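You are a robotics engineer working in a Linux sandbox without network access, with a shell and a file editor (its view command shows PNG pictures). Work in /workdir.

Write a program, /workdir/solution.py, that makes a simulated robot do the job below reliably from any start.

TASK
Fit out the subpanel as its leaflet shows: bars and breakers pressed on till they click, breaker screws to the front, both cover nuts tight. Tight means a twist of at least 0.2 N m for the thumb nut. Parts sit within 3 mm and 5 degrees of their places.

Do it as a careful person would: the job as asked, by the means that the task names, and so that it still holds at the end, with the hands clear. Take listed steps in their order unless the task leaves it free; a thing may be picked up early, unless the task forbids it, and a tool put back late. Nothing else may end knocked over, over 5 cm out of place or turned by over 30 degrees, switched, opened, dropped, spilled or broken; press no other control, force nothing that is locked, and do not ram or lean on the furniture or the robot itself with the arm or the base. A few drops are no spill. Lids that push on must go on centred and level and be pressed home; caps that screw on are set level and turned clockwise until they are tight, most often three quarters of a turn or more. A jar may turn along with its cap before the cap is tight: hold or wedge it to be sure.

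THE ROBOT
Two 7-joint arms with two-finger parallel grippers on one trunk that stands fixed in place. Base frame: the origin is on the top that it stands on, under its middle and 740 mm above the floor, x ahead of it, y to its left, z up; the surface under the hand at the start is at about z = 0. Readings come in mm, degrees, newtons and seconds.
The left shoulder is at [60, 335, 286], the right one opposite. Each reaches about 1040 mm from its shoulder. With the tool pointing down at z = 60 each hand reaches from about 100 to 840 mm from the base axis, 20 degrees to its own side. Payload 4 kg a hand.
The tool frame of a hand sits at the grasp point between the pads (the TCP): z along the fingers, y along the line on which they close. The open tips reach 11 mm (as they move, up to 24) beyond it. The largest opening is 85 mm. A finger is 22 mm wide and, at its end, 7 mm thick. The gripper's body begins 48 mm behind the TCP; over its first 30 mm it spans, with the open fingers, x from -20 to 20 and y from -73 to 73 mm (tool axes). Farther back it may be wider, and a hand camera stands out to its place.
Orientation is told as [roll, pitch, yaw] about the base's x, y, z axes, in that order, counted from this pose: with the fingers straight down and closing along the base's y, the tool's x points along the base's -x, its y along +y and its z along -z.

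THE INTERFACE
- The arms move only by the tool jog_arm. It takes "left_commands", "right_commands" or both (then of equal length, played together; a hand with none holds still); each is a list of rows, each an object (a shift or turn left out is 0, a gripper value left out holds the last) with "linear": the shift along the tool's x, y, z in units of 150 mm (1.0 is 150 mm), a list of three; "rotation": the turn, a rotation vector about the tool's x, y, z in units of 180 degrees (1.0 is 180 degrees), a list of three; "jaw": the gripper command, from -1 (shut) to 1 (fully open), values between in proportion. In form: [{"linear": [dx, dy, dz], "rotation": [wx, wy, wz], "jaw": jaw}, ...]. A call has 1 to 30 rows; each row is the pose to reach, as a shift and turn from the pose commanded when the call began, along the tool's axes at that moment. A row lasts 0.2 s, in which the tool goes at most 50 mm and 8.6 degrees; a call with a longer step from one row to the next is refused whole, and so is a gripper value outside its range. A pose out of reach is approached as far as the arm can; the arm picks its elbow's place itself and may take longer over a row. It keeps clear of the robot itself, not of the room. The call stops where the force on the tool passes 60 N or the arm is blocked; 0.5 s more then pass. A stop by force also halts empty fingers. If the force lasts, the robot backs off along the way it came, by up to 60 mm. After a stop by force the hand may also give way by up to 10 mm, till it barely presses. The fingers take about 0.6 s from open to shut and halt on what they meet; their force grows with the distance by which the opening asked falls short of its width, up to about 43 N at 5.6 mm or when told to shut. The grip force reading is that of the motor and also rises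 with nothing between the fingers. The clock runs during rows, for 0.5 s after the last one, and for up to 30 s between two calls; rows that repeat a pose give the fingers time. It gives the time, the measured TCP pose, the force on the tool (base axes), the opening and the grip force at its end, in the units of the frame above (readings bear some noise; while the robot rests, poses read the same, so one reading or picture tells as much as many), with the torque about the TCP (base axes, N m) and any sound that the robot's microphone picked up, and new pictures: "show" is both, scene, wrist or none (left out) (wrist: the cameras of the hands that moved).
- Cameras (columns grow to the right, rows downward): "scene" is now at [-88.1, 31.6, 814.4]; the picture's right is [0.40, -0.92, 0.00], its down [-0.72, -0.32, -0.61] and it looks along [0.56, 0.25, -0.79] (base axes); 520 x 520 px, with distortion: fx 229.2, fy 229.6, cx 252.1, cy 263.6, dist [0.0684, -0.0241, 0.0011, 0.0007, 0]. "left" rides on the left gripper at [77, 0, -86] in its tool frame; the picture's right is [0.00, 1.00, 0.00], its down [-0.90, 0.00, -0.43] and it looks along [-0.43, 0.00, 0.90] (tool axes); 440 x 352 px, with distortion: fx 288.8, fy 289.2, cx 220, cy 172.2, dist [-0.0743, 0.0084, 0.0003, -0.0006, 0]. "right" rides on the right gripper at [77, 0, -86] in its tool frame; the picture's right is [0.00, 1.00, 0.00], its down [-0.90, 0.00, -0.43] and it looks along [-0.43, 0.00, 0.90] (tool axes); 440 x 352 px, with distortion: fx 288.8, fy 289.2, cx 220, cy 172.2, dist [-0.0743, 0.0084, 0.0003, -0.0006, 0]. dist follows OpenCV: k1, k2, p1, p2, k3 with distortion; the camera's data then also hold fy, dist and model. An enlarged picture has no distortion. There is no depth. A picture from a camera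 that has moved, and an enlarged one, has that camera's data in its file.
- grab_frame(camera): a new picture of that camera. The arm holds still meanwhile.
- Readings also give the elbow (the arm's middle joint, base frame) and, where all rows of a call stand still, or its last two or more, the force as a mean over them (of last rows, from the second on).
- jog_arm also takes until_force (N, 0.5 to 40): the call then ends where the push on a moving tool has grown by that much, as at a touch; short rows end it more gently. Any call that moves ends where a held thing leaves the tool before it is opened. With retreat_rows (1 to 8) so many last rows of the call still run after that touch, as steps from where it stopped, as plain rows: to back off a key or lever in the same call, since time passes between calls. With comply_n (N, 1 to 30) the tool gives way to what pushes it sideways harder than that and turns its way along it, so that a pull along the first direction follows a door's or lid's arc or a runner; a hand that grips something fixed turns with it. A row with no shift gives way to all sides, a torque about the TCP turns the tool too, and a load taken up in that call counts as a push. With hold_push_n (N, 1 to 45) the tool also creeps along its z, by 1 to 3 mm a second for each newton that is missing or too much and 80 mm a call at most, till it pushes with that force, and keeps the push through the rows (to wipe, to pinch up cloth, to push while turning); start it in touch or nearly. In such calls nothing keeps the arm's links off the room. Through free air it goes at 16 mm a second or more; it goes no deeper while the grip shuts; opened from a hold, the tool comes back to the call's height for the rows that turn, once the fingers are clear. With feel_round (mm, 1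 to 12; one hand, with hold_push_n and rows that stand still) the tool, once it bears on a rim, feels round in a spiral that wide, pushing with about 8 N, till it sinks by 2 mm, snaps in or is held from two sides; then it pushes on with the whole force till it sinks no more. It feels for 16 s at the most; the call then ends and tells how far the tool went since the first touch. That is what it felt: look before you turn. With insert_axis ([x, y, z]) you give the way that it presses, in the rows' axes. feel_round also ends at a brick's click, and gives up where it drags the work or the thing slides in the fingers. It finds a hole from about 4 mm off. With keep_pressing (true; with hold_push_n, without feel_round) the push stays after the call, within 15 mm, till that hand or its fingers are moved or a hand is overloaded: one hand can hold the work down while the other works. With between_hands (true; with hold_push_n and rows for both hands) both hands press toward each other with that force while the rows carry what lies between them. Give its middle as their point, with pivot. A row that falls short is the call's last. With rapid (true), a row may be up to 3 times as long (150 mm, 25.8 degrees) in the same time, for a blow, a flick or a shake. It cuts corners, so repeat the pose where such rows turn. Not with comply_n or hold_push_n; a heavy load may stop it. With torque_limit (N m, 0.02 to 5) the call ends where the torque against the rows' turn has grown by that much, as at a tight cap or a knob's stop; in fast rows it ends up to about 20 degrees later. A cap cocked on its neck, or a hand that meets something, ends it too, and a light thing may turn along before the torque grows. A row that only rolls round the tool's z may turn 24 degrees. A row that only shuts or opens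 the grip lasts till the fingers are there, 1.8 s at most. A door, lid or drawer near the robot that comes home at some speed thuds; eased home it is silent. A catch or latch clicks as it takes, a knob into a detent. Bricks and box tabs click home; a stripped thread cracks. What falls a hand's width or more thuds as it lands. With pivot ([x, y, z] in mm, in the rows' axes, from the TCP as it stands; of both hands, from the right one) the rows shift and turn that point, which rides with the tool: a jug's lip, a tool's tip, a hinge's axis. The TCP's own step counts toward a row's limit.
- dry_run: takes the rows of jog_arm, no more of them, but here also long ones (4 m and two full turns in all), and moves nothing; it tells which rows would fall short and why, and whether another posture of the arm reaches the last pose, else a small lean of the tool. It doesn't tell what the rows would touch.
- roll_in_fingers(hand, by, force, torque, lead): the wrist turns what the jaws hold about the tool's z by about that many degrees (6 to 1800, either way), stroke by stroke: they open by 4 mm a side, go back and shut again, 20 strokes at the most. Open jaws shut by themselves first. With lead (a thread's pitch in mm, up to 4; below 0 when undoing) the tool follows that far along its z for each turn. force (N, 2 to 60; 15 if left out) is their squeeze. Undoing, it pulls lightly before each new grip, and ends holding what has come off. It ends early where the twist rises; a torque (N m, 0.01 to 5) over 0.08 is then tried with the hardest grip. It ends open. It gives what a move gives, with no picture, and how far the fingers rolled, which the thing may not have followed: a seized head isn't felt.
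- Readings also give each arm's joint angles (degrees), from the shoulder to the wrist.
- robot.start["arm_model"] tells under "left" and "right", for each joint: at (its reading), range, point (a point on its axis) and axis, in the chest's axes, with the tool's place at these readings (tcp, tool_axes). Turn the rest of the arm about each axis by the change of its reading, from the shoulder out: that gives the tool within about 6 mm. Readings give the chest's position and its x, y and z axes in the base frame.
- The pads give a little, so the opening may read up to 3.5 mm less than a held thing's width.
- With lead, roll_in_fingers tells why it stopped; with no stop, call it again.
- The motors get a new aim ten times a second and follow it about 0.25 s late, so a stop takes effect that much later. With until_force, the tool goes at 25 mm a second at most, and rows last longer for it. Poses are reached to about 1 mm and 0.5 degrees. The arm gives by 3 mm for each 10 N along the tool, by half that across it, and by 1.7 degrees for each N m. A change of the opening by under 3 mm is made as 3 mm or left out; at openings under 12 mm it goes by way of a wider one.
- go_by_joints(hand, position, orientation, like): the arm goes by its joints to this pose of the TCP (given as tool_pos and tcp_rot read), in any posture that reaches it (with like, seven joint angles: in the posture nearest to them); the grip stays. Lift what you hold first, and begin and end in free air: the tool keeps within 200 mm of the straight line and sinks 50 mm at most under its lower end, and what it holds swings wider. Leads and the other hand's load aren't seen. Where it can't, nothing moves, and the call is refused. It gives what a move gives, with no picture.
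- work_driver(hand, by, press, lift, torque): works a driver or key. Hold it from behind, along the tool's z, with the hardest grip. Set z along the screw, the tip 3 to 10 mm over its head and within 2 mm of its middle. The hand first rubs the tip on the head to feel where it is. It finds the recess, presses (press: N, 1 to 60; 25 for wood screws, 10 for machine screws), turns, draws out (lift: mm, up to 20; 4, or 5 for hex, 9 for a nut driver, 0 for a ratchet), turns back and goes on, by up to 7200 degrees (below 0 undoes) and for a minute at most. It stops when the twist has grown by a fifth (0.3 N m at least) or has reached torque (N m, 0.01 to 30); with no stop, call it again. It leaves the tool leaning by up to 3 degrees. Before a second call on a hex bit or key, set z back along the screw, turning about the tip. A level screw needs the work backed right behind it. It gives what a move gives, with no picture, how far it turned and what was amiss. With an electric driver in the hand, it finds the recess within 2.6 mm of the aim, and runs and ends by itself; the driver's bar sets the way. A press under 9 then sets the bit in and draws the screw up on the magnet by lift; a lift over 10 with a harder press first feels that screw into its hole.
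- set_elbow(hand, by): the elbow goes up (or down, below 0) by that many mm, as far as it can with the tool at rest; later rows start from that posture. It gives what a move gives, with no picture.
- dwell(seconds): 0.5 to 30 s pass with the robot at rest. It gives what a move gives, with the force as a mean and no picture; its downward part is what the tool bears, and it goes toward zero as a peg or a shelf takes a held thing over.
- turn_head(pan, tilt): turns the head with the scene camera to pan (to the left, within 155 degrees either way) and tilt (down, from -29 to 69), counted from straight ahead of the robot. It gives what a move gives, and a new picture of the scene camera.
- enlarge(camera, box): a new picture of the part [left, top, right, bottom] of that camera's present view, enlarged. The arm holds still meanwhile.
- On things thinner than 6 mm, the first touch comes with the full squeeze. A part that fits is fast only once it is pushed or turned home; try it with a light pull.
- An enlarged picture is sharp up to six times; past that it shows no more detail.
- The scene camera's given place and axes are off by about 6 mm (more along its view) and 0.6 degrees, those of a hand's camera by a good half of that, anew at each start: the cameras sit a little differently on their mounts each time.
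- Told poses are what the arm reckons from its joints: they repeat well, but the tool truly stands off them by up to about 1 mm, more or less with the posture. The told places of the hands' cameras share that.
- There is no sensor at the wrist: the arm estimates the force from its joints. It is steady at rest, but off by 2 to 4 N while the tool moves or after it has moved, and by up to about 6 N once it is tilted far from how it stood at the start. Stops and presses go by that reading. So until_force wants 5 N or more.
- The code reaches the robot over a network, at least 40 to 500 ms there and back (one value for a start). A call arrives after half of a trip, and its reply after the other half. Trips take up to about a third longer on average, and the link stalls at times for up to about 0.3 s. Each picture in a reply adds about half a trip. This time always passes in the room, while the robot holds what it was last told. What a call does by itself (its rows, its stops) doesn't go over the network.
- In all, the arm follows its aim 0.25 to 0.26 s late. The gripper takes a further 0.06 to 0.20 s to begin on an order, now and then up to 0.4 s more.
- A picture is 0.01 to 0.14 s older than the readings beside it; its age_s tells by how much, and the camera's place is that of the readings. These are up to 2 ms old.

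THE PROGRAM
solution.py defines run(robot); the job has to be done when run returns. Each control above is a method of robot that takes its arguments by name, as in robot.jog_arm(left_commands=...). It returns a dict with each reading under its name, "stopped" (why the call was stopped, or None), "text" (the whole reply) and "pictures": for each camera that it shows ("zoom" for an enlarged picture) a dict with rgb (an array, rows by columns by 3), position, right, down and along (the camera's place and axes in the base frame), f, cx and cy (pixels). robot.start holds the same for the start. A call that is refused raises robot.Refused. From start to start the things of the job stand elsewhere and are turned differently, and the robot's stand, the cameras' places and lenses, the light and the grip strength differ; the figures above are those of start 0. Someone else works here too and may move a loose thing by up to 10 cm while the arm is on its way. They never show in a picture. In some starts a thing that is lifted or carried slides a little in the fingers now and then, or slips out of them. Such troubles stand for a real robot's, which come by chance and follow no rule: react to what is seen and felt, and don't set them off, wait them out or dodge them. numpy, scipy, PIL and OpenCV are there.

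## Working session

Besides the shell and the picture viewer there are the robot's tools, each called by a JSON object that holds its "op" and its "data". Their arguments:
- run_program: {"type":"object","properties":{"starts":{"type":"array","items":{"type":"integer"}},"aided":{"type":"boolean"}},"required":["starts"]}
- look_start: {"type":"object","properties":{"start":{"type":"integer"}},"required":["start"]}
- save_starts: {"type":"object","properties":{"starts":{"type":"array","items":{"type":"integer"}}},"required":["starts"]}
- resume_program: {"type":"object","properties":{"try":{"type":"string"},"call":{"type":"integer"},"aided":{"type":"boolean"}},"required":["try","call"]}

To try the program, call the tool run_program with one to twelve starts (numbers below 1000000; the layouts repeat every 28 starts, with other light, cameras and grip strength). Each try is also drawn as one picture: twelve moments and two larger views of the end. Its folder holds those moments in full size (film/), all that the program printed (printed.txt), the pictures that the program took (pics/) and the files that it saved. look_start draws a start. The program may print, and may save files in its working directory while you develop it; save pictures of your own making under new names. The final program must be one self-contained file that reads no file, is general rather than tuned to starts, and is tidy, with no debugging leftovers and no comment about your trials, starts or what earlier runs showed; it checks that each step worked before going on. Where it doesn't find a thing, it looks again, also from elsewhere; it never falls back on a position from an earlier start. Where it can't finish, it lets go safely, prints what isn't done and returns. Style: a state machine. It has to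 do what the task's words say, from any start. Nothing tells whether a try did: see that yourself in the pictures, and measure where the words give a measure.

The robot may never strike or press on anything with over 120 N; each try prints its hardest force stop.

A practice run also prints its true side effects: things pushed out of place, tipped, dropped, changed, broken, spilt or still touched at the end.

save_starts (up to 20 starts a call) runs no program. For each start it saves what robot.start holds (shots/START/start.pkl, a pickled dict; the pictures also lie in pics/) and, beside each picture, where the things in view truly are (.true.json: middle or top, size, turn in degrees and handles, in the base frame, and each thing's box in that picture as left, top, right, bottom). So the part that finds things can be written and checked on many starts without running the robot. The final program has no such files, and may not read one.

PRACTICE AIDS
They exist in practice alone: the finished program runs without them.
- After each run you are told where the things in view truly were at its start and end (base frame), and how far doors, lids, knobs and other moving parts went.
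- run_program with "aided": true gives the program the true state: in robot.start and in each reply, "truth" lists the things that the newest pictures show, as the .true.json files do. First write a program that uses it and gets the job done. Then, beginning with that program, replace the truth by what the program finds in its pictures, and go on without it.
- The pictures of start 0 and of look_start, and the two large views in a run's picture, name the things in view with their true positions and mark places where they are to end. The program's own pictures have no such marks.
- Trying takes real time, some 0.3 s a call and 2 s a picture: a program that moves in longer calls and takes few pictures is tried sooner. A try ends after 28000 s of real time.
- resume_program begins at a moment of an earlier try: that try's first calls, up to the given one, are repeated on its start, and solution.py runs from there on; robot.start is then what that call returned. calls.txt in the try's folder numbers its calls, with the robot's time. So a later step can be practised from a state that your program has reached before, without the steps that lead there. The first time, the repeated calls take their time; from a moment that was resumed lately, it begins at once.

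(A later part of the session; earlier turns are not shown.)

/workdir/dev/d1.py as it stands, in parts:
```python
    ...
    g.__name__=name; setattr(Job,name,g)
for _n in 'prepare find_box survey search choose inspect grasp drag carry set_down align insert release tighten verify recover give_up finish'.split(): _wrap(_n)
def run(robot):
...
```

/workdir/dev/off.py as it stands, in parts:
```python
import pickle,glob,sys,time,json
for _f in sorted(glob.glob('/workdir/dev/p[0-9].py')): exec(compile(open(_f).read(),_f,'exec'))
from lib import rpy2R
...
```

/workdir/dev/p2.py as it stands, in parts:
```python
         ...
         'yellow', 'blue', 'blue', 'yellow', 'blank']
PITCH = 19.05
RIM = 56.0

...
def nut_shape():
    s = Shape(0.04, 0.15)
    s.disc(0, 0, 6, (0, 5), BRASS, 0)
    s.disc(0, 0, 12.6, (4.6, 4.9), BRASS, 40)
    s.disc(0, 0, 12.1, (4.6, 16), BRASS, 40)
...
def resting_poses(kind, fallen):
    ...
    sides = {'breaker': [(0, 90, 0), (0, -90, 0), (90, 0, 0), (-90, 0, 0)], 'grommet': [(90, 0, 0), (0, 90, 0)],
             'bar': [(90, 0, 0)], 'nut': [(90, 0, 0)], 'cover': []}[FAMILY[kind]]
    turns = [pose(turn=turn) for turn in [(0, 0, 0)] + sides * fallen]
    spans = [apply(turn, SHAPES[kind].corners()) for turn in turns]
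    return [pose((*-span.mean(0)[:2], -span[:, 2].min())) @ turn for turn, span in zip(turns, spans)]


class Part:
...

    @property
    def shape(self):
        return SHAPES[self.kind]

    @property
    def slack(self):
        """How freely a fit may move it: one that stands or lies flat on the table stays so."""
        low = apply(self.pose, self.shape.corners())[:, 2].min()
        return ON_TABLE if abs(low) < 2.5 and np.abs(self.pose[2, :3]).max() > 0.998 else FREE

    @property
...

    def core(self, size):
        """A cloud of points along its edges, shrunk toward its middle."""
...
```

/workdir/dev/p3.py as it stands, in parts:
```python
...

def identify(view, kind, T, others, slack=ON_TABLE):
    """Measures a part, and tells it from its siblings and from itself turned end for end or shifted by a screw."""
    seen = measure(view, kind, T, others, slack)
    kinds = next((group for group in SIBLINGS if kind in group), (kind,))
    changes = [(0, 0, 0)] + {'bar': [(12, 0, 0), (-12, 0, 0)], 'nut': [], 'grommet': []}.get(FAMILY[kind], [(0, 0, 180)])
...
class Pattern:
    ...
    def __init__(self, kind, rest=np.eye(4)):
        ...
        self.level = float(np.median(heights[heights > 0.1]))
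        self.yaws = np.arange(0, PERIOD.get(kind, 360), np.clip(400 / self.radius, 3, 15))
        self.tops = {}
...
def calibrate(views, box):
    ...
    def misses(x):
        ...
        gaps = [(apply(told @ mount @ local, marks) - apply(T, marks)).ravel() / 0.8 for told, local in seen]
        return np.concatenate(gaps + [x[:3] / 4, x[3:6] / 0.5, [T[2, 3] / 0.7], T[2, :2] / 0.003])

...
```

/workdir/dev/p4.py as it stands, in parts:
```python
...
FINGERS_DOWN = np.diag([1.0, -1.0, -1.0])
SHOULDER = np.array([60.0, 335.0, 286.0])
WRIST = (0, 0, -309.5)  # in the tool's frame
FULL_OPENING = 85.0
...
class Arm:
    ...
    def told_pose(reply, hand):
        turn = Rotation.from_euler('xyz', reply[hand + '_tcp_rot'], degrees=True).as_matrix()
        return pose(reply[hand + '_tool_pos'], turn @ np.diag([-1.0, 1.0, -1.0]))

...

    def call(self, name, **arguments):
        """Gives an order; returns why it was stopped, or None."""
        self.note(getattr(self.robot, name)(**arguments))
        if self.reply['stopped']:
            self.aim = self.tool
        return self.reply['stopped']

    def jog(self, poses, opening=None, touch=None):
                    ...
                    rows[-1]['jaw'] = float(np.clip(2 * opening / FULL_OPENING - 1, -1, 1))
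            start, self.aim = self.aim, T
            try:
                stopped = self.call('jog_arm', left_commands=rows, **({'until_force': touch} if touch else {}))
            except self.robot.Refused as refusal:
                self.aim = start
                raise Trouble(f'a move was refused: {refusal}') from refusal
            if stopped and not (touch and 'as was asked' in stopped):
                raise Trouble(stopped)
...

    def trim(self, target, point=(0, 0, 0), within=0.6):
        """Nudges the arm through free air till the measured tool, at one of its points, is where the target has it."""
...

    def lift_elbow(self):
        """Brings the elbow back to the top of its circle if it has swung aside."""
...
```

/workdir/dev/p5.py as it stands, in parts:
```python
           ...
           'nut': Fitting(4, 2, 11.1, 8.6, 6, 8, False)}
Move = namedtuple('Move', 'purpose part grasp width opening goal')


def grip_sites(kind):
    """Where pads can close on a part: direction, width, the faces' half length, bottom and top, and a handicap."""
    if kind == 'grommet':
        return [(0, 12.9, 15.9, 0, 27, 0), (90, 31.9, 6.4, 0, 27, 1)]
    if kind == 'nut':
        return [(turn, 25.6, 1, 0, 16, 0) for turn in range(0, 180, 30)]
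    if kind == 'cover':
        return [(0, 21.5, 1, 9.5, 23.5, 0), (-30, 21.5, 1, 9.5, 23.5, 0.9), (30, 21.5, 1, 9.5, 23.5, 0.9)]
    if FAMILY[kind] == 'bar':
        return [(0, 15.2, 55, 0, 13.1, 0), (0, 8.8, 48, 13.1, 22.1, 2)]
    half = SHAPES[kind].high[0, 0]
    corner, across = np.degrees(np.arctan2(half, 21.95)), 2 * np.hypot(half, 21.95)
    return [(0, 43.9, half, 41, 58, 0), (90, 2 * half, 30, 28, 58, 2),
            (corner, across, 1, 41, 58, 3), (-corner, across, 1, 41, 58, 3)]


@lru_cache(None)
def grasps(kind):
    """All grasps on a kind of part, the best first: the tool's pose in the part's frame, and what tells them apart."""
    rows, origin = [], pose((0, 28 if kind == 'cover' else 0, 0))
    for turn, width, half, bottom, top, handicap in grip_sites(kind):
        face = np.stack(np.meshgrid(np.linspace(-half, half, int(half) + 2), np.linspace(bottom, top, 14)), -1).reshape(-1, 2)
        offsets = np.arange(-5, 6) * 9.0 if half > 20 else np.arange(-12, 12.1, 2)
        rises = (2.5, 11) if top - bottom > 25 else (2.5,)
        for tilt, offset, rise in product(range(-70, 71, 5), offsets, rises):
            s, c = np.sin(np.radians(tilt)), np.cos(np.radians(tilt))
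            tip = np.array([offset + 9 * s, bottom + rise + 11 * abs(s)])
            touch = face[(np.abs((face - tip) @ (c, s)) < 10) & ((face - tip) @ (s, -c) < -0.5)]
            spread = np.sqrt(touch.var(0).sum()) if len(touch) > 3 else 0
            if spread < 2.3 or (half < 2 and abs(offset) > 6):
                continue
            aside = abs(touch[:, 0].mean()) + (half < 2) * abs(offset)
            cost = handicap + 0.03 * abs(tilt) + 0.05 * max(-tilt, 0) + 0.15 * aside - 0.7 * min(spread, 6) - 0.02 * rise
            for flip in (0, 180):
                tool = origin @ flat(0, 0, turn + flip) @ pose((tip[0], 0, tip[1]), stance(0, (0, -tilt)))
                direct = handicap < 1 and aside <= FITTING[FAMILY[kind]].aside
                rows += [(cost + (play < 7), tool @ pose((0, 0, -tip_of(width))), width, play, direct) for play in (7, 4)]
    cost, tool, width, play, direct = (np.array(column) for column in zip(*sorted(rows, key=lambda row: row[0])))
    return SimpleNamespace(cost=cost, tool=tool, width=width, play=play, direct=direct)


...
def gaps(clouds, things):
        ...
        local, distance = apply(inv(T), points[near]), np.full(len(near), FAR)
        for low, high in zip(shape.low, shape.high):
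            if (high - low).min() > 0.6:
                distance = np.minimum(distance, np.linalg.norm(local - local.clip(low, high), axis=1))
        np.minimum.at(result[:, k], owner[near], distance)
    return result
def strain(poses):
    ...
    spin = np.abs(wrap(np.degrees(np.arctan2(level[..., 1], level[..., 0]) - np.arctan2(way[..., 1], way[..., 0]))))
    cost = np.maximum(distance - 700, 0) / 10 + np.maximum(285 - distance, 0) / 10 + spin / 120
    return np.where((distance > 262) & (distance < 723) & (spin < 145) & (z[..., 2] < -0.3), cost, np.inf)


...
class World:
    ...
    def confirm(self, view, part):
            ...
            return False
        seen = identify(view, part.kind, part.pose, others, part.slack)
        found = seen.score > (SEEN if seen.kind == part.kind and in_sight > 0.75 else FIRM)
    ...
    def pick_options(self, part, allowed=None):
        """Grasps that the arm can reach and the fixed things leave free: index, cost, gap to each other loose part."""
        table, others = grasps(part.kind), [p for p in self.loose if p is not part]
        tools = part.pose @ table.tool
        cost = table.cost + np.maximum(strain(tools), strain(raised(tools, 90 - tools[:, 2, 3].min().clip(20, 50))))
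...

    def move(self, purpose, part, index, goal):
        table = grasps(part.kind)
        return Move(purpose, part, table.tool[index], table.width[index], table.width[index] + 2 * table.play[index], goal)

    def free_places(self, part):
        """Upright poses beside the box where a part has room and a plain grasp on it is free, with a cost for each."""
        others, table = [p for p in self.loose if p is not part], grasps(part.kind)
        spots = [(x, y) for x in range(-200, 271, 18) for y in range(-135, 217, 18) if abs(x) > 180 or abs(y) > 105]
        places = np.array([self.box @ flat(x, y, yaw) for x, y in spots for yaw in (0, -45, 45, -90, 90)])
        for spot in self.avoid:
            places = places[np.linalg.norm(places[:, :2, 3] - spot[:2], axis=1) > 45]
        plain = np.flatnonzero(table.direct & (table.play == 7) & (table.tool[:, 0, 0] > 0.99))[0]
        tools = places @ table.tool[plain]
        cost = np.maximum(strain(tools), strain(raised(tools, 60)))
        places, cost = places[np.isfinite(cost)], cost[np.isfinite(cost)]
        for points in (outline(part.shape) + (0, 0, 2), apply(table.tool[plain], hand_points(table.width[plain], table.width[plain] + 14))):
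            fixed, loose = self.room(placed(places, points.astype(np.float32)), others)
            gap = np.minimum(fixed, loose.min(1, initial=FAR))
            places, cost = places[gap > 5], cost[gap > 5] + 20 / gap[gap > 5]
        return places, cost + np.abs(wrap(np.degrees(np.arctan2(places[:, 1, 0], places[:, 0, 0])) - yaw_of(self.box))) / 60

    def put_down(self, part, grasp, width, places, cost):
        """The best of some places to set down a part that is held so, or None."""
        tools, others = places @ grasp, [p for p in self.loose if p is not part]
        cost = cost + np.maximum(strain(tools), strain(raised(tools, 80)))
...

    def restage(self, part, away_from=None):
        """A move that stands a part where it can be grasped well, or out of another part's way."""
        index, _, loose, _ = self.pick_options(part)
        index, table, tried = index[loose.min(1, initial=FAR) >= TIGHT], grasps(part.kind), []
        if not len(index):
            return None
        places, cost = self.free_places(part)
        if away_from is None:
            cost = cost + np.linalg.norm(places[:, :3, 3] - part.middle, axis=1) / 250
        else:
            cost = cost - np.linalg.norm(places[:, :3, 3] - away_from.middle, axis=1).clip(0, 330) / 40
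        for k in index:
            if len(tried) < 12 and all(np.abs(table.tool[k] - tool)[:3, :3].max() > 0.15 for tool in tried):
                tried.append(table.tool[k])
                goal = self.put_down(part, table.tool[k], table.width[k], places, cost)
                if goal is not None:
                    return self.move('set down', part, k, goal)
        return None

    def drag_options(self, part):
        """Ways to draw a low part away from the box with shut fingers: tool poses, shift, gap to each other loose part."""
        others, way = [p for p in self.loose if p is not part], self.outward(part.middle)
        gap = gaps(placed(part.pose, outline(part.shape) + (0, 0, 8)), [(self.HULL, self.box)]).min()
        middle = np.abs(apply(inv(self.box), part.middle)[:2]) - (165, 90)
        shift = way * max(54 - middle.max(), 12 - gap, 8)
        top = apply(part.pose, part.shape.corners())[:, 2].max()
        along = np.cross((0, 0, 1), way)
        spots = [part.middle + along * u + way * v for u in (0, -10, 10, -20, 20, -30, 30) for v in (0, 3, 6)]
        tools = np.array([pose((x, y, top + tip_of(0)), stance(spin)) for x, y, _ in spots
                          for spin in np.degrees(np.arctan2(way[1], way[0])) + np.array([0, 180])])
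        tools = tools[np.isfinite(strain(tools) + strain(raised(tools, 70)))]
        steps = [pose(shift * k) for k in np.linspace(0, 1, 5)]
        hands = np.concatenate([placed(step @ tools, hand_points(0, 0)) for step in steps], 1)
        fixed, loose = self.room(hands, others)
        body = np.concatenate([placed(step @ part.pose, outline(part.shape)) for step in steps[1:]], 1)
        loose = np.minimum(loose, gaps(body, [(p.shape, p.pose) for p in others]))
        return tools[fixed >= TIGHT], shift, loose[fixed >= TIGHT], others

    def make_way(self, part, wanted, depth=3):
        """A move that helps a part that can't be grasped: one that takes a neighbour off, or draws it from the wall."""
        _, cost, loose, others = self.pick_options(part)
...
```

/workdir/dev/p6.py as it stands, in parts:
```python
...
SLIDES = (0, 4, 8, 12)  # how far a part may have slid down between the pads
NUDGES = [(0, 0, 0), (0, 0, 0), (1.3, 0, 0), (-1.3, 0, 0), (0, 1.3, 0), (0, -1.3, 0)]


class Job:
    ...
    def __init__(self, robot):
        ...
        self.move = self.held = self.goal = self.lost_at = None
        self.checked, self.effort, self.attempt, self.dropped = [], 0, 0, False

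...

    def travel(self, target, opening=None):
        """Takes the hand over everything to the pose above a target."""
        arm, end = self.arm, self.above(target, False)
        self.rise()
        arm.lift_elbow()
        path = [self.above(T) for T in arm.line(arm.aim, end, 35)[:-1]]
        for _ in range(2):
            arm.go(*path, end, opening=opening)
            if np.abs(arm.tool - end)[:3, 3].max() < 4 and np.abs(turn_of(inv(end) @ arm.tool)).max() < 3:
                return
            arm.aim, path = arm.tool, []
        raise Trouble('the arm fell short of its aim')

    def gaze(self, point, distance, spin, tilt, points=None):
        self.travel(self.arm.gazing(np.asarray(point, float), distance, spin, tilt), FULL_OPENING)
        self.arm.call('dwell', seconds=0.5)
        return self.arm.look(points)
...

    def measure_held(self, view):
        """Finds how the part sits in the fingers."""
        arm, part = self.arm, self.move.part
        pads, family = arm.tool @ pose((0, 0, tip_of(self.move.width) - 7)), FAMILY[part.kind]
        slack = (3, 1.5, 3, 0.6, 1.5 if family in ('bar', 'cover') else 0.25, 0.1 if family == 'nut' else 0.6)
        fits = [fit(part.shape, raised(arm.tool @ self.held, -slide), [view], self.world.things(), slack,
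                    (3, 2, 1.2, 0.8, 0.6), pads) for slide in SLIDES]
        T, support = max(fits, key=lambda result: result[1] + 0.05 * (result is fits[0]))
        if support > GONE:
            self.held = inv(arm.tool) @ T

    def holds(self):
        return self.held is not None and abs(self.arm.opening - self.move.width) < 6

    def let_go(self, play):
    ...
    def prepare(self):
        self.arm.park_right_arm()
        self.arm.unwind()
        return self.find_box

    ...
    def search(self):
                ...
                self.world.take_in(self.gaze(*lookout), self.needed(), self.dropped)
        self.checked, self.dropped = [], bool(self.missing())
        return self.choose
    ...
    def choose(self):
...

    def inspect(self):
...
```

```bash
cd /workdir/dev; mkdir -p ../bak; cp p?.py d1.py ../bak/; cat > /tmp/e1.py <<'E'
import sys; sys.path.insert(0,'/workdir/dev')
from sub import sub
# ---------------- p2
sub('p2.py',
("""    s.disc(0, 0, 6, (0, 5), BRASS, 0)
""","""    s.disc(0, 0, 6, (0, 0.01), BRASS, 20)
    s.disc(0, 0, 6, (0, 5), BRASS, 0)
"""),
("""             'bar': [(90, 0, 0)], 'nut': [(90, 0, 0)], 'cover': []}[FAMILY[kind]]
    turns = [pose(turn=turn) for turn in [(0, 0, 0)] + sides * fallen]
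    spans = [apply(turn, SHAPES[kind].corners()) for turn in turns]
    return [pose((*-span.mean(0)[:2], -span[:, 2].min())) @ turn for turn, span in zip(turns, spans)]
""","""             'bar': [(90, 0, 0)], 'nut': [(35, 0, 0), (90, 0, 0), (180, 0, 0)], 'cover': []}[FAMILY[kind]]
    turns = [pose(turn=turn) for turn in sides * fallen]
    spans = [apply(turn, SHAPES[kind].points) for turn in turns]
    return [np.eye(4)] + [pose((*-(span.min(0) + span.max(0))[:2] / 2, -span[:, 2].min())) @ turn
                          for turn, span in zip(turns, spans)]


def up_in(T):
    \"\"\"Which way is up in a part's own frame, coarsely.\"\"\"
    return tuple(np.round(T[2, :3] * 4) / 4)
"""),
("""PITCH = 19.05
""","""UPRIGHT = (0, 0, 1)
PITCH = 19.05
"""),
("""    @property
    def slack(self):""","""    @property
    def upright(self):
        return up_in(self.pose) == UPRIGHT

    @property
    def grasps(self):
        return grasps(self.kind, up_in(self.pose))

    @property
    def slack(self):"""),
("""    def core(self, size):""","""    def rest_near(self, T):
        return max(resting_poses(self.kind, True), key=lambda rest: rest[2, :3] @ T[2, :3])

    def core(self, size):"""))
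# ---------------- p3
sub('p3.py',
("np.arange(0, PERIOD.get(kind, 360), np.clip","np.arange(0, PERIOD.get(kind, 360) if abs(rest[2, 2]) > 0.99 else 360, np.clip"),
("def identify(view, kind, T, others, slack=ON_TABLE):\n","def identify(view, kind, T, others):\n"),
("""    seen = measure(view, kind, T, others, slack)
    kinds =""","""    slack = Part(kind, T).slack
    seen = measure(view, kind, T, others, slack)
    kinds ="""),
("[T[2, 3] / 0.7]","[T[2, 3] / 0.05]"))
# ---------------- p4
s=open('p4.py').read()
s=s[:s.index("    def lift_elbow(self):")]+'''    def twisted(self):
        """Whether the wrist has flipped over or wound up, or the elbow has swung aside."""
        joints = self.reply['left_joint angles']
        return joints[5] < 0 or abs(joints[4]) > 90 or abs(joints[2]) > 45 or abs(joints[6]) > 150

    def untwist(self):
        """Takes the arm into its plain posture, high over the table, where the wrist is nearly straight."""
        plain = pose((780, SHOULDER[1], 370), stance(0, (0, -45)))
        self.go(raised(self.aim, max(260 - self.aim[2, 3], 0)), plain)
        angles = Rotation.from_matrix(plain[:3, :3] @ TOLD_AXES).as_euler('xyz', degrees=True)
        self.call('go_by_joints', hand='left', position=list(plain[:3, 3]), orientation=list(angles),
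                  like=[0, 30, 0, 80, 0, 25, 0])
        self.aim = self.tool

    def feel_for_hole(self):
        """Lets the hand search round for the way down; tells how far aside that took it."""
        start = self.tool
        self.call('jog_arm', left_commands=[{}] * 3, hold_push_n=8, feel_round=4, insert_axis=list(-self.aim[2, :3]))
        self.aim = self.tool
        return np.linalg.norm((self.tool - start)[:2, 3])
'''
open('p4.py','w').write(s)
sub('p4.py',
("""SHOULDER = np""","""TOLD_AXES = np.diag([-1.0, 1.0, -1.0])  # the tool's axes where roll, pitch and yaw read zero
SHOULDER = np"""),
("turn @ np.diag([-1.0, 1.0, -1.0]))","turn @ TOLD_AXES)"),
("""    def call(self, name, **arguments):
        \"\"\"Gives an order; returns why it was stopped, or None.\"\"\"
        self.note(getattr(self.robot, name)(**arguments))
        if self.reply['stopped']:
            self.aim = self.tool
        return self.reply['stopped']
""","""    def call(self, name, aim=None, **arguments):
        \"\"\"Gives an order that ends at some aim; returns why it was stopped, or None.\"\"\"
        try:
            self.note(getattr(self.robot, name)(**arguments))
        except self.robot.Refused as refusal:
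            raise Trouble(f'{name} was refused: {refusal}') from refusal
        self.aim = self.tool if self.reply['stopped'] else self.aim if aim is None else aim
        return self.reply['stopped']
"""),
("""            start, self.aim = self.aim, T
            try:
                stopped = self.call('jog_arm', left_commands=rows, **({'until_force': touch} if touch else {}))
            except self.robot.Refused as refusal:
                self.aim = start
                raise Trouble(f'a move was refused: {refusal}') from refusal
""","""            stopped = self.call('jog_arm', T, left_commands=rows, **({'until_force': touch} if touch else {}))
"""))
# ---------------- p5
s=open('p5.py').read()
a,b=s.index("def grip_sites(kind):"),s.index("@lru_cache(None)\ndef hand_points")
s=s[:a]+'''def grip_sites(kind):
    """Where pads can close on a part: a frame between two faces (y runs across), their gap and size, a handicap."""
    def level(turn, width, half, bottom, top, handicap, y=0):
        return flat(0, y, turn, (bottom + top) / 2), width, half, (top - bottom) / 2, handicap

    def plumb(height, half_x, half_y):
        return pose((0, 0, height / 2), (90, 0, 0)), height, half_x, half_y, 1

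    if kind == 'grommet':
        return [level(0, 12.9, 15.9, 0, 27, 0), level(90, 31.9, 6.4, 0, 27, 1), plumb(27, 15.9, 6.4)]
    if kind == 'nut':
        return [level(turn, 25.6, 1, 0, 16, 0) for turn in range(0, 180, 30)] + [plumb(16, 6, 6)]
    if kind == 'cover':
        return [level(turn, 21.5, 1, 9.5, 23.5, 0.03 * abs(turn), 28) for turn in (0, -30, 30)]
    if FAMILY[kind] == 'bar':
        return [level(0, 15.2, 55, 0, 13.1, 0), level(0, 8.8, 48, 13.1, 22.1, 2), plumb(22.4, 48, 7.6)]
    half = SHAPES[kind].high[0, 0]
    corner, across = np.degrees(np.arctan2(half, 21.95)), 2 * np.hypot(half, 21.95)
    return [level(0, 43.9, half, 41, 58, 0), level(90, 2 * half, 30, 0, 58, 2), level(0, 74.9, half, 0, 40, 4),
            level(corner, across, 1, 41, 58, 3), level(-corner, across, 1, 41, 58, 3), plumb(58, half, 22)]


def pad_places(face):
    """Ways to lay a pad on an upright face, given as points: tilt, the tip's place, how far off the middle, cost."""
    face = face[face[:, 1] > face[:, 1].max() - 30.1]
    (left, bottom), (right, top) = face.min(0), face.max(0)
    middle, narrow = (left + right) / 2, right - left < 4
    offsets = np.arange(-5, 6) * 9.0 if right - left > 48 else np.arange(-6, 7, 2) if narrow else np.arange(-12, 13, 2)
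    rises = (2.5, 11) if top - bottom > 25 else (2.5,) if top - bottom > 8 else (-7,)
    for tilt, offset, rise in product(range(-70, 71, 5), offsets, rises):
        s, c = np.sin(np.radians(tilt)), np.cos(np.radians(tilt))
        tip = np.array([middle + offset + 9 * s, bottom + rise + 11 * abs(s)])
        touch = face[(np.abs((face - tip) @ (c, s)) < 10) & ((face - tip) @ (s, -c) < -0.5)]
        spread = np.sqrt(touch.var(0).sum()) if len(touch) > 3 else 0
        if spread >= 2.3:
            aside = abs(touch[:, 0].mean() - middle) + narrow * abs(offset)
            cost = 0.03 * abs(tilt) + 0.05 * max(-tilt, 0) + 0.15 * aside - 0.7 * min(spread, 6) - 0.02 * rise
            yield tilt, tip, aside, cost


@lru_cache(None)
def grasps(kind, up=UPRIGHT):
    """All grasps on a part that rests with some side up, the best first: the tool's pose in the part's frame and more.

    The direct ones would do to fit a part that stands, or to stand up one that lies.
    """
    shape, standing, up, rows = SHAPES[kind], up == UPRIGHT, unit(np.array(up, float)), []
    floor = 0 if standing else (shape.points @ up).min()
    for site, width, half_x, half_z, handicap in grip_sites(kind):
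        x, across, z = up @ site[:3, :3]
        if abs(across) > 0.3 or (standing and handicap > 3):
            continue
        face = [(u, 0, v) for u in np.linspace(-half_x, half_x, int(half_x) + 2) for v in np.linspace(-half_z, half_z, 14)]
        for flip in (0, 180):
            frame = pose(turn=(0, np.degrees(np.arctan2(x, z)), 0)) @ flat(0, 0, flip)
            tilt, tip, aside, cost = zip(*pad_places(apply(inv(frame), face)[:, ::2]))
            tools = site @ frame @ np.array([pose((u, 0, v), stance(0, (0, -angle))) for angle, (u, v) in zip(tilt, tip)])
            tools = tools @ pose((0, 0, -tip_of(width)))
            hands = placed(tools, hand_points(width, width + 4))
            free = ((hands @ up).min(1) > floor + 1.2) & (gaps(hands, [(shape, np.eye(4))])[:, 0] > 1.2)
            if standing:
                direct = (handicap < 1) & (np.array(aside) <= FITTING[FAMILY[kind]].aside)
            else:
                direct = (np.abs(tools[:, 2, 1]) < 0.05) & (tools[:, 2, 2] < -0.3) & (hands[..., 2].min(1) > 2)
            rows += [(cost[k] + handicap + (play < 7), tools[k], width, play, direct[k])
                     for k in np.flatnonzero(free) for play in (7, 4) if width + 2 * play <= FULL_OPENING]
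    cost, tool, width, play, direct = (np.array(column) for column in zip(*sorted(rows, key=lambda row: row[0])))
    return SimpleNamespace(cost=cost, tool=tool, width=width, play=play, direct=direct)


'''+s[b:]
a,b=s.index("    def move(self, purpose"),s.index("    def put_down(")
s=s[:a]+'''    def move(self, purpose, part, index, goal):
        table = part.grasps
        return Move(purpose, part, table.tool[index], table.width[index], table.width[index] + 2 * table.play[index], goal)

    def free_places(self, part, rest):
        """Poses beside the box where a part, resting so, has room for the grasp that is to follow, each with a cost."""
        others, table = [p for p in self.loose if p is not part], grasps(part.kind, up_in(rest))
        standing = up_in(rest) == UPRIGHT
        spots = [(x, y) for x in range(-200, 271, 18) for y in range(-135, 217, 18) if abs(x) > 180 or abs(y) > 105]
        spots = [spot for spot in spots if all(np.linalg.norm(apply(self.box, (*spot, 0)) - bad) > 45 for bad in self.avoid)]
        yaws = range(-90, 91, 45) if standing else range(-180, 180, 45)
        places = np.array([self.box @ flat(x, y, yaw) @ rest for x, y in spots for yaw in yaws])
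        plain = np.argmax(table.direct & (table.play == 7) & (table.tool[:, 0, 0] > (0.99 if standing else -2)))
        tool, width = table.tool[plain], table.width[plain]
        cost = np.maximum(strain(places @ tool), strain(raised(places @ tool, 60)))
        cost += np.tile(np.abs(yaws), len(spots)) / 60 * standing
        places, cost = places[np.isfinite(cost)], cost[np.isfinite(cost)]
        for points in (outline(part.shape) + 2 * rest[2, :3], apply(tool, hand_points(width, width + (14 if standing else 30)))):
            fixed, loose = self.room(placed(places, points.astype(np.float32)), others)
            gap = np.minimum(fixed, loose.min(1, initial=FAR))
            places, cost = places[gap > 5], cost[gap > 5] + 20 / gap[gap > 5]
        return places, cost

'''+s[b:]
a,b=s.index("    def restage(self"),len(s)
s=s[:a]+'''    def restage(self, part, away_from=None):
        """A move that stands a part where it can be grasped well, or else lays it so; or takes it out of another's way."""
        index, _, loose, _ = self.pick_options(part)
        index, table = index[loose.min(1, initial=FAR) >= TIGHT], part.grasps
        aims = [(np.eye(4), index)]
        if not part.upright:
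            aims = [(np.eye(4), index[table.direct[index]]), (part.rest_near(part.pose), index)]
        for rest, index in (aim for aim in aims if len(aim[1])):
            (places, cost), tried = self.free_places(part, rest), []
            if away_from is None:
                cost = cost + np.linalg.norm(places[:, :3, 3] - part.middle, axis=1) / 250
            else:
                cost = cost - np.linalg.norm(places[:, :3, 3] - away_from.middle, axis=1).clip(0, 330) / 40
            for k in index:
                if len(tried) < 12 and all(np.abs(table.tool[k] - tool)[:3, :3].max() > 0.15 for tool in tried):
                    tried.append(table.tool[k])
                    goal = self.put_down(part, table.tool[k], table.width[k], places, cost)
                    if goal is not None:
                        return self.move('set down', part, k, goal)
        return None

    def strokes(self, part, spots, shift, goal):
        """Ways to take a low part to a goal under shut finger tips that start at one of some spots and shift.

        Returns the moves that the fixed things leave free, and the gap from each to each other loose part.
        """
        others, top = [p for p in self.loose if p is not part], apply(part.pose, part.shape.corners())[:, 2].max()
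        tools = np.array([pose((x, y, top + tip_of(0)), stance(spin)) for x, y, _ in spots
                          for spin in np.degrees(np.arctan2(shift[1], shift[0])) + np.array([0, 180])])
        tools = tools[np.isfinite(strain(tools) + strain(raised(tools, 70)))]
        steps = [pose(shift * k) for k in np.linspace(0, 1, 5)]
        hands = np.concatenate([placed(step @ tools, hand_points(0, 0)) for step in steps], 1)
        fixed, loose = self.room(hands, others)
        bodies = placed([pose((part.pose - goal)[:3, 3] * k) @ goal for k in np.arange(4) / 4], outline(part.shape))
        loose = np.minimum(loose, gaps(bodies.reshape(1, -1, 3), [(p.shape, p.pose) for p in others]))
        moves = [Move('stroke', part, inv(part.pose) @ tool, 0, 0, goal, shift) for tool in tools[fixed >= TIGHT]]
        return moves, loose[fixed >= TIGHT]

    def drags(self, part):
        """Ways to draw a part away from the box's wall."""
        way, distance = self.outward(part.middle), (np.abs(apply(inv(self.box), part.middle)[:2]) - (165, 90)).max()
        gap = gaps(placed(raised(part.pose, 8), outline(part.shape)), [(self.HULL, self.box)]).min()
        shift, along = way * max(54 - distance, 12 - gap, 8), np.cross((0, 0, 1), way)
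        spots = [part.middle + along * u + way * v for u in (0, -10, 10, -20, 20, -30, 30) for v in (0, 3, 6)]
        return self.strokes(part, spots, shift, pose(shift) @ part.pose) if distance < 50 or gap < FAR else ([], [])

    def roll_upright(self, part):
        """A stroke that tips a bar on its side back over the edge of its foot, or None."""
        if FAMILY[part.kind] != 'bar' or abs(part.pose[2, 1]) < 0.9 or self.in_box(part.middle):
            return None
        foot, way = part.pose[:3, 3], unit(-part.pose[:3, 2] * (1, 1, 0))
        spots = [foot + 5 * way + u * part.pose[:3, 0] for u in (0, -12, 12, -24, 24)]
        goal = flat(*(foot + 7.6 * way)[:2], yaw_of(part.pose))
        moves, loose = self.strokes(part, spots, 28 * way - (0, 0, 4), goal)
        room = self.room(placed(raised(goal, 2), outline(part.shape)), [])[0][0] > 8
        return next(compress(moves, room & (loose.min(1, initial=FAR) >= TIGHT)), None)

    def make_way(self, part, wanted, depth=3):
        """A move that helps a part that can't be grasped: one that takes a neighbour off, or draws it from the wall."""
        _, cost, loose, others = self.pick_options(part)
        if not len(cost) and FAMILY[part.kind] in ('bar', 'grommet', 'nut') and not self.in_box(part.middle):
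            moves, loose = self.drags(part)
            if not moves:
                return None
            cost, free = np.arange(len(moves)) / 20, loose.min(1, initial=FAR) >= TIGHT
            if free.any():
                return moves[np.argmax(free)]
        blocked = loose < TIGHT
        for pattern in list(dict.fromkeys(map(tuple, blocked[np.argsort(cost + 10 * blocked.sum(1))])))[:4]:
            for blocker in (p for p, in_way in zip(others, pattern) if in_way and p.kind != 'cover' and p is not wanted):
                move = self.restage(blocker, wanted) or (depth > 1 and self.make_way(blocker, wanted, depth - 1))
                if move:
                    return move
        return None

    def plan(self, kind, seat):
        """The next move toward fitting a part of some kind, or None."""
        parts = sorted((p for p in self.loose if p.kind == kind), key=lambda p: np.linalg.norm(p.middle - SHOULDER))
        direct = self.direct_grasps(kind, seat)
        for part in (p for p in parts if p.upright):
            index, _, loose, _ = self.pick_options(part, direct)
            for k in index[loose.min(1, initial=FAR) >= TIGHT][:1]:
                return self.move('fit', part, k, self.seated(kind, seat, part.grasps.tool[k]))
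        moves = chain(map(self.roll_upright, parts), (self.restage(p) for p in parts if kind != 'cover'),
                      (self.make_way(p, p) for p in parts))
        return next(filter(None, moves), None)
'''
open('p5.py','w').write(s)
sub('p5.py',
("Move = namedtuple('Move', 'purpose part grasp width opening goal')","Move = namedtuple('Move', 'purpose part grasp width opening goal shift', defaults=[None])"),
("""        for low, high in zip(shape.low, shape.high):
            if (high - low).min() > 0.6:
                distance = np.minimum(distance, np.linalg.norm(local - local.clip(low, high), axis=1))
""","""        for low, high, is_round in zip(shape.low, shape.high, shape.round):
            if (high - low).min() > 0.6:
                off = local - local.clip(low, high)
                if is_round:
                    off[:, 0] = np.linalg.norm((local - (low + high) / 2)[:, :2], axis=1) - (high - low)[0] / 2
                    off[:, :2] = np.maximum(off[:, :2], 0) * (1, 0)
                distance = np.minimum(distance, np.linalg.norm(off, axis=1))
"""),
("""    cost = np.maximum(distance - 700, 0) / 10 + np.maximum(285 - distance, 0) / 10 + spin / 120
    return np.where((distance > 262) & (distance < 723) & (spin < 145) & (z[..., 2] < -0.3), cost, np.inf)
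""","""    ahead = (z[..., :2] * unit(wrist[..., :2])).sum(-1)
    droop = np.arccos(((distance ** 2 + FOREARM ** 2 - UPPER_ARM ** 2) / (2 * distance * FOREARM)).clip(-1, 1))
    droop -= np.arcsin(wrist[..., 2] / distance)
    bend = np.degrees(np.arctan2(-z[..., 2], ahead) - droop)
    cost = np.maximum(distance - 700, 0) / 10 + np.maximum(285 - distance, 0) / 10 + spin / 120
    cost += ((15 - bend) / 5).clip(0, 3)
    return np.where((distance > 262) & (distance < 723) & (spin < 140) & (z[..., 2] < -0.3) & (bend < 110), cost, np.inf)
"""),
("""    \"\"\"How hard tool poses are on the arm: 0 is easy, infinite is out of reach.\"\"\"""",
 """    \"\"\"How hard tool poses are on the arm's reach and on the wrist's spin and bend: infinite is beyond them.\"\"\""""),
("seen = identify(view, part.kind, part.pose, others, part.slack)","seen = identify(view, part.kind, part.pose, others)"),
("table, others = grasps(part.kind), [p for p in self.loose if p is not part]\n        tools = part.pose","table, others = part.grasps, [p for p in self.loose if p is not part]\n        tools = part.pose"))
sub('p4.py',("WRIST = (0, 0, -309.5)","UPPER_ARM, FOREARM = 420.8, 313.3\nWRIST = (0, 0, -309.5)"))
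E
python /tmp/e1.py && cat > /tmp/g.py <<'E'
import sys; sys.path.insert(0,'/workdir/dev')
from off import *
for kind in ['grommet','neutral bar','nut','cover','yellow','main']:
    for rest in resting_poses(kind,True):
        t=time.time(); g=grasps(kind,up_in(rest))
        print(kind,rest[:3,3].round(1),np.array(up_in(rest)),len(g.cost),'direct',g.direct.sum(),{round(w):(int((g.width==w).sum()),int((g.direct&(g.width==w)).sum())) for w in set(g.width)},f'{time.time()-t:.1f}s')
E
python /tmp/g.py
```

```text
grommet [0. 0. 0.] [0. 0. 1.] 4992 direct 1328 {13: (2496, 1328), 32: (2496, 0)} 0.4s
grommet [ 0.  13.5  6.4] [0. 1. 0.] 2392 direct 116 {27: (1196, 0), 32: (1196, 116)} 0.2s
grommet [-13.5   0.   16. ] [-1.  0.  0.] 5096 direct 264 {27: (2548, 0), 13: (2548, 264)} 0.4s
neutral bar [0. 0. 0.] [0. 0. 1.] 2156 direct 276 {9: (1144, 0), 15: (1012, 276)} 0.2s
neutral bar [ 0.  11.2  7.6] [0. 1. 0.] 1012 direct 0 {22: (1012, 0)} 0.1s
nut [0. 0. 0.] [0. 0. 1.] 3624 direct 888 {26: (3624, 888)} 0.3s
nut [0.  5.8 3.4] [0.   0.5  0.75] 652 direct 252 {26: (652, 252)} 0.2s
nut [ 0.   8.  12.6] [0. 1. 0.] 2032 direct 8 {16: (1076, 0), 26: (956, 8)} 0.2s
nut [ 0.  0. 16.] [ 0.  0. -1.] 3624 direct 0 {26: (3624, 0)} 0.3s
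cover [0. 0. 0.] [0. 0. 1.] 1548 direct 852 {22: (1548, 852)} 0.2s
yellow [0. 0. 0.] [0. 0. 1.] 5008 direct 1084 {18: (2048, 0), 44: (1456, 1084), 48: (1504, 0)} 0.3s
yellow [-33.3   0.    9.1] [-1.  0.  0.] 1044 direct 204 {58: (132, 0), 44: (340, 122), 75: (572, 82)} 0.3s
yellow [33.3  0.   9.1] [1. 0. 0.] 1044 direct 204 {58: (132, 0), 44: (340, 122), 75: (572, 82)} 0.3s
yellow [ 0.  33.3 37.4] [0. 1. 0.] 4352 direct 456 {58: (2232, 0), 18: (2120, 456)} 0.4s
yellow [  0.  -33.3  37.4] [ 0. -1.  0.] 2612 direct 456 {58: (492, 0), 18: (2120, 456)} 0.4s
main [0. 0. 0.] [0. 0. 1.] 5008 direct 580 {58: (1504, 0), 44: (1456, 580), 37: (2048, 0)} 0.3s
main [-33.3   0.   18.6] [-1.  0.  0.] 2064 direct 485 {58: (182, 0), 44: (608, 276), 75: (1274, 209)} 0.7s
main [33.3  0.  18.6] [1. 0. 0.] 2064 direct 485 {58: (182, 0), 44: (608, 276), 75: (1274, 209)} 0.7s
main [ 0.  33.3 37.4] [0. 1. 0.] 4058 direct 444 {58: (1976, 0), 37: (2082, 444)} 0.4s
main [  0.  -33.3  37.4] [ 0. -1.  0.] 2246 direct 444 {58: (164, 0), 37: (2082, 444)} 0.4s
```

```bash
cd /workdir/dev; cat > /tmp/e2.py <<'E'
import sys; sys.path.insert(0,'/workdir/dev')
from sub import sub
sub('p2.py',("[(35, 0, 0), (90, 0, 0), (180, 0, 0)]","[(35, 0, 0), (90, 0, 0)]"))
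sub('p3.py',("if abs(rest[2, 2]) > 0.99 else 360","if up_in(rest) == UPRIGHT else 360"))
s=open('p6.py').read()
def between(a,b,new):
    global s
    i,j=s.index(a),s.index(b); s=s[:i]+new+s[j:]
between("    def travel(self","    def gaze(",'''    def travel(self, target, opening=None):
        """Takes the hand over everything to the pose above a target."""
        arm, end = self.arm, self.above(target, False)
        self.rise()
        for attempt in range(3):
            path = [self.above(T) for T in arm.line(arm.aim, end, 35)[:-1]]
            if attempt == 2 or (arm.twisted() and len(path) > 1):
                arm.untwist()
                path = [self.above(T) for T in arm.line(arm.aim, end, 35)[:-1]]
            arm.go(*path, end, opening=opening)
            if np.abs(arm.tool - end)[:3, 3].max() < 4 and np.abs(turn_of(inv(end) @ arm.tool)).max() < 3:
                return
            arm.aim = arm.tool
        raise Trouble('the arm fell short of its aim')

''')
between("    def measure_held(","    def holds(",'''    def measure_held(self, view):
        """Finds how the part sits in the fingers."""
        arm, part = self.arm, self.move.part
        pads, fits = arm.tool @ pose((0, 0, tip_of(self.move.width) - 7)), []
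        for slide in SLIDES:
            slack = IN_HAND[FAMILY[part.kind]] + np.array([0, 0, 0, 0, 0.2 * slide, 0])
            T, support = fit(part.shape, arm.tool @ self.held @ pose(-slide * part.pose[2, :3]), [view],
                             self.world.things(), slack, (3, 2, 1.2, 0.8, 0.6), pads)
            fits.append((support + 0.05 * (slide == 0), T))
        support, T = max(fits, key=lambda result: result[0])
        if support > GONE:
            self.held = inv(arm.tool) @ T

''')
between("    def drag(self","    def carry(",'''    def stroke(self):
        """Draws a part from the wall, or tips it upright, under the finger tips."""
        arm, move, part = self.arm, self.move, self.move.part
        start = part.pose @ move.grasp
        self.travel(start, 0)
        arm.shift((0, 0, start[2, 3] + 8 - arm.tool[2, 3]), 5, touch=8)
        arm.trim(raised(start, 8), (0, 0, tip_of(0)))
        arm.shift((0, 0, -14), 3, touch=6)
        if abs(arm.tool[2, 3] - start[2, 3]) > 3.5:
            raise Trouble(f'the finger tips missed the {part.kind}')
        arm.shift((0, 0, -2.5), 3)
        arm.shift(move.shift, 2)
        part.pose = move.goal
        return self.choose

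''')
between("    def set_down(self","    def release(",'''    def set_down(self):
        """Puts the part on a free place of the table."""
        arm, world, move, part = self.arm, self.world, self.move, self.move.part
        wanted, goal = move.goal if move.purpose == 'set down' else part.pose, None
        if part.kind != 'cover':
            places, cost = world.free_places(part, part.rest_near(wanted))
            cost += np.linalg.norm((places - wanted)[:, :2], axis=(1, 2)) / 20
            goal = world.put_down(part, inv(self.held), move.width, places, cost)
        goal = wanted if goal is None else goal
        target = goal @ inv(self.held)
        world.avoid.append(goal[:3, 3])
        self.travel(target)
        arm.go(raised(target, -4), step=4, touch=6)
        if arm.tool[2, 3] > target[2, 3] + 12 and goal is not wanted and self.effort < PATIENCE:
            raise Trouble(f'the {part.kind} met something on its way down')
        world.avoid.pop()
        self.let_go(6)
        part.pose, part.failed = goal, []
        world.loose.append(part)
        return self.choose if self.effort < PATIENCE else self.give_up

    def align(self):
        """Holds the part just over its seat, and measures both in one picture."""
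        arm, world, part = self.arm, self.world, self.move.part
        (kind, seat), fitting = self.steps[0], FITTING[FAMILY[part.kind]]
        if not world.can_fit(kind, seat, inv(self.held)[None], np.array([self.move.width]), 0.5)[0]:
            raise Trouble(f'the {kind} sits badly in the fingers')
        self.goal = world.seated(kind, seat, inv(self.held))
        hover = pose(-4 * world.box[:3, 0] * (kind in CAPS)) @ raised(self.goal @ inv(self.held), fitting.entry + 5)
        if not self.attempt:
            self.travel(hover)
        if arm.go(hover, step=5, touch=8):
            arm.shift((0, 0, 3), 3)
            if arm.tool[2, 3] > hover[2, 3] + 16:
                raise Trouble(f'the {kind} met something over its seat')
        view = arm.look(np.vstack([apply(arm.tool @ self.held, part.shape.corners(8)), apply(self.goal, part.shape.corners(22))]))
        self.measure_held(view)
        if kind != 'nut':
            box, support = fit(SHAPES['box'], world.box, [view], world.things()[1:] + [(part.shape, arm.tool @ self.held)],
                               (2, 2, 0.4, 0.15, 0.15, 0.15), (2.5, 1.5, 1, 0.7), pose(self.goal[:3, 3]))
            self.goal = box @ inv(world.box) @ self.goal if support > 0.4 else self.goal
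        target = raised(self.goal @ inv(self.held), fitting.entry + 3)
        if not arm.go(target, step=3, touch=8):
            arm.trim(target, self.held[:3, 3], 0.45)
        return self.insert

    def insert(self):
        """Lowers the part into its guides, by feel if need be, and presses it home."""
        arm, kind = self.arm, self.move.part.kind
        fitting, unloaded, clicks = FITTING[FAMILY[kind]], arm.force, arm.clicks

        def height():
            return (arm.tool @ self.held - self.goal)[2, 3]

        def home():
            return arm.clicks > clicks if fitting.clicks else height() < fitting.rest + 2.5

        def press():
            line = arm.aim[:3, 3]
            for _ in range(14):
                load, limit = arm.force - unloaded, min(fitting.push, 51 if height() < fitting.guided else 18)
                bottomed = not fitting.clicks and height() < fitting.rest + 1 and load[2] > 0.3 * fitting.push
                if arm.clicks > clicks or bottomed or load[2] > limit or height() < fitting.rest - 5:
                    return
                line = line + 0.3 * load
                arm.press(line, np.clip((limit + 4 - load[2]) / 3.2, 1.5, 8))

        arm.shift((0, 0, fitting.rest - height() - 3), 4, touch=8)
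        press()
        strayed = False
        if not home() and height() > fitting.guided:
            arm.go(arm.tool)
            strayed = arm.feel_for_hole() > 4.5
            if not strayed:
                press()
        if home() and not strayed:
            return self.tighten if kind == 'nut' else self.release
        self.attempt += 1
        arm.go(arm.tool)
        arm.shift((0, 0, fitting.entry + 5 - height()), 4)
        if self.attempt == ATTEMPTS or not self.holds():
            raise Trouble(f"the {kind} won't go home")
        return self.align

''')
between("    def tighten(self","    # ------------------------------------------------------------ mending",'''    def tighten(self):
        """Turns the nut down its stud till the twist rises."""
        arm, fitting = self.arm, FITTING['nut']
        if self.held is not None:
            self.let_go(6)
        centred = pose(self.goal[:3, 3] + (0, 0, fitting.rest + 5 + tip_of(self.move.width)), stance(0))
        arm.go(centred, step=5, opening=self.move.width + 12, touch=8)
        arm.trim(centred, within=0.5)
        for _ in range(5):
            stopped = arm.call('roll_in_fingers', hand='left', by=1800, force=15, lead=1.0, torque=0.45)
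            arm.aim = arm.tool
            if stopped:
                break
        self.tight = 'rose to the torque' in (stopped or '')
        arm.grip(self.move.width + 20)
        return self.verify

    def verify(self):
        """Checks in a picture that the part has stayed in its seat."""
        arm, part = self.arm, self.move.part
        self.travel(self.goal @ inv(self.move.grasp) if False else arm.aim, FULL_OPENING)
        view = arm.look(apply(self.goal, part.shape.corners(20)))
        seen = max((measure(view, part.kind, raised(self.goal, z), self.world.things(), (1, 1, 5, 2, 2, 2))
                    for z in (0, 5)), key=lambda s: s.score)
        miss = (seen.pose - self.goal)[:3, 3]
        seated = seen.score < SEEN or (np.linalg.norm(miss[:2]) < 3.5 and miss[2] < 2.8)
        if seen.score > GONE and seated and (self.tight or part.kind != 'nut'):
            return self.step_done
        self.attempt += 1
        if seen.score > GONE and part.kind == 'nut' and self.attempt <= ATTEMPTS:
            return self.tighten
        if seen.score > GONE:
            part.pose = seen.pose
            self.world.loose.append(part)
        self.lost_at, self.dropped = self.goal[:3, 3], True
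        raise Trouble(f"the {part.kind} isn't in its seat")

''')
s=s.replace("self.travel(self.goal @ inv(self.move.grasp) if False else arm.aim, FULL_OPENING)","self.travel(arm.aim, FULL_OPENING)")
open('p6.py','w').write(s)
sub('p6.py',
("""NUDGES = [(0, 0, 0), (0, 0, 0), (1.3, 0, 0), (-1.3, 0, 0), (0, 1.3, 0), (0, -1.3, 0)]
""","""# How freely a part may shift and turn in the fingers, along the tool's axes
IN_HAND = {'grommet': (3, 1.5, 3, 0.6, 0.25, 0.6), 'breaker': (3, 1.5, 3, 0.6, 0.25, 0.6), 'bar': (3, 1.5, 3, 0.6, 1.5, 0.6),
           'cover': (3, 1.5, 3, 0.6, 1.5, 0.6), 'nut': (0.15, 1.5, 3, 0.6, 0.25, 0.1)}
"""),
("""three

# Where""","""three
ATTEMPTS = 3   # at a seat with one grasp

# Where"""),
("self.checked, self.effort, self.attempt, self.dropped = [], 0, 0, False","self.checked, self.effort, self.attempt, self.dropped, self.tight = [], 0, 0, False, False"),
("""        self.arm.unwind()
        return self.find_box""","""        self.arm.untwist()
        return self.find_box"""),
("self.checked, self.dropped = [], bool(self.missing())","self.checked, self.dropped = [], self.dropped or bool(self.missing())"),
("return self.drag if self.move.purpose == 'drag' else self.grasp","return self.stroke if self.move.purpose == 'stroke' else self.grasp"),
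("part.shape.corners(50))), self.needed())","part.shape.corners(50))), self.needed(), self.dropped)"),
("""            part.failed.append(move.grasp)
            raise Trouble(f'the fingers met""","""            raise Trouble(f'the fingers met"""),
("""            self.held = None
            part.failed.append(move.grasp)
""","""            self.held = None
"""),
("""        arm.aim = arm.tool
        if self.held is not None and not self.holds():""","""        arm.aim = arm.tool
        if self.move:
            self.move.part.failed.append(self.move.grasp)
        if self.held is not None and not self.holds():"""))
sub('p4.py',("""    def trim(self""","""    def press(self, line, depth):
        \"\"\"Sinks the aim on an upright line, with allowance for how the arm bows outward under the load.\"\"\"
        z = self.aim[2, 3] - depth
        bow = 0.32 * max(self.tool[2, 3] - z, 0) * unit((line - SHOULDER)[:2])
        self.go(pose((*line[:2] - bow, z), self.aim[:3, :3]), step=2)

    def trim(self"""))
sub('d1.py',("grasp drag carry","grasp stroke carry"))
E
python /tmp/e2.py && cd /workdir/dev && python t12.py 0 0 1 2 3 4 6 7 8 9 11 12 13 14 15 16 17 18 19 2>&1 | grep -v "^  *[0-9.]*s set down" | tr '\n' ' ' | sed 's/   */ /g'
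```

```text
0 moves 26 worst 1.1 1 Traceback (most recent call last): File "/workdir/dev/t12.py", line 19, in <module> print(s); simulate(*ref[s],int(sys.argv[1])) ~~~^^^ KeyError: 1 
```

```bash
cd /workdir/dev && python -c "
import pickle; print(list(pickle.load(open('../tmp/ref.pkl','rb'))))"; cat > t20.py <<'E'
from t12 import *
# planner sim from the first world of each logged run
refs=dict(ref)
for d in sorted(glob.glob('/workdir/runs/0[12][09]_start*')):
    fs=sorted(glob.glob(d+'/v*_inspect.pkl'))
    if fs:
        w=pickle.load(open(fs[0],'rb'))['world']; refs[int(d.split('start')[1])]=(w['box'],[(k,T) for k,T,_ in w['loose']],w['foot'])
if __name__=='__main__':
    for s in sorted(refs):
        print(s); simulate(*refs[s],0)
E
python t20.py | grep -v "^  *[0-9.]*s set down" | tr '\n' ' ' | sed 's/   */ /g'; mkdir -p /tmp/old; echo; echo OLD; cp ../bak/p?.py /tmp/old/; sed 's#/workdir/dev/p\[#/tmp/old/p[#' off.py > /tmp/old/off.py; cp t12.py t20.py lib.py /tmp/old/; cd /tmp/old; sed -i "s#'../tmp/ref.pkl'#'/workdir/tmp/ref.pkl'#" t12.py; python t20.py | grep -v "^  *[0-9.]*s set down" | tr '\n' ' ' | sed 's/   */ /g'
```

```text
[0, 2, 6, 11, 13, 18, 19]
0 moves 26 worst 1.1 1 0.5s stroke neutral bar at [432. 328.] yaw -2 w0/0 spin 90 lean [-0. 0.] tcp [ 0. 0. 47.] -> [433. 360.] yaw -2 spin 90 moves 25 worst 0.5 2 moves 26 worst 0.8 3 moves 25 worst 0.4 4 moves 25 worst 0.6 6 moves 25 worst 1.5 7 moves 23 worst 0.5 8 0.4s stroke neutral bar at [466. 330.] yaw -3 w0/0 spin 89 lean [0. 0.] tcp [-0. -0. 47.] -> [466. 361.] yaw -3 spin 89 0.8s stroke ground bar at [595. 324.] yaw 166 w0/0 spin 89 lean [-0. 0.] tcp [-0. 0. 47.] -> [596. 360.] yaw 166 spin 89 moves 25 worst 0.8 9 0.4s stroke neutral bar at [460. 326.] yaw -3 w0/0 spin 90 lean [-0. 0.] tcp [-0.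 0. 47.] -> [460. 359.] yaw -3 spin 90 moves 26 worst 0.5 11 0.5s stroke neutral bar at [497. 320.] yaw 7 w0/0 spin 90 lean [ 0. -0.] tcp [ 0. 0. 47.] -> [497. 359.] yaw 7 spin 90 moves 26 worst 0.9 13 0.7s stroke ground bar at [564. 316.] yaw 3 w0/0 spin 90 lean [ 0. -0.] tcp [20. 2. 47.] -> [564. 359.] yaw 3 spin 90 moves 25 worst 0.7 18 moves 26 worst 0.5 19 moves 25 worst 1.3 
OLD
0 moves 26 worst 0.7 1 0.4s drag neutral bar at [432. 328.] yaw -2 w0/0 spin 90 lean [-0. 0.] tcp [ 0. 0. 47.] -> [433. 360.] yaw -2 spin 90 moves 25 worst 0.4 2 moves 26 worst 0.7 3 moves 25 worst 0.4 4 moves 25 worst 0.5 6 moves 25 worst 1.1 7 moves 23 worst 0.3 8 0.4s drag neutral bar at [466. 330.] yaw -3 w0/0 spin 89 lean [0. 0.] tcp [-0. -0. 47.] -> [466. 361.] yaw -3 spin 89 0.6s drag ground bar at [595. 324.] yaw 166 w0/0 spin 89 lean [-0. 0.] tcp [-0. 0. 47.] -> [596. 360.] yaw 166 spin 89 moves 25 worst 0.6 9 0.4s drag neutral bar at [460. 326.] yaw -3 w0/0 spin 90 lean [-0. 0.] tcp [-0. 0. 47.] -> [460. 359.] yaw -3 spin 90 moves 26 worst 0.4 11 0.5s drag neutral bar at [497. 320.] yaw 7 w0/0 spin 90 lean [ 0. -0.] tcp [ 0. 0. 47.] -> [497. 359.] yaw 7 spin 90 moves 26 worst 0.9 13 0.6s drag ground bar at [564. 316.] yaw 3 w0/0 spin 90 lean [ 0. -0.] tcp [20. 2. 47.] -> [564. 359.] yaw 3 spin 90 moves 25 worst 0.6 18 moves 26 worst 0.3 19 moves 25 worst 1.1 
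```

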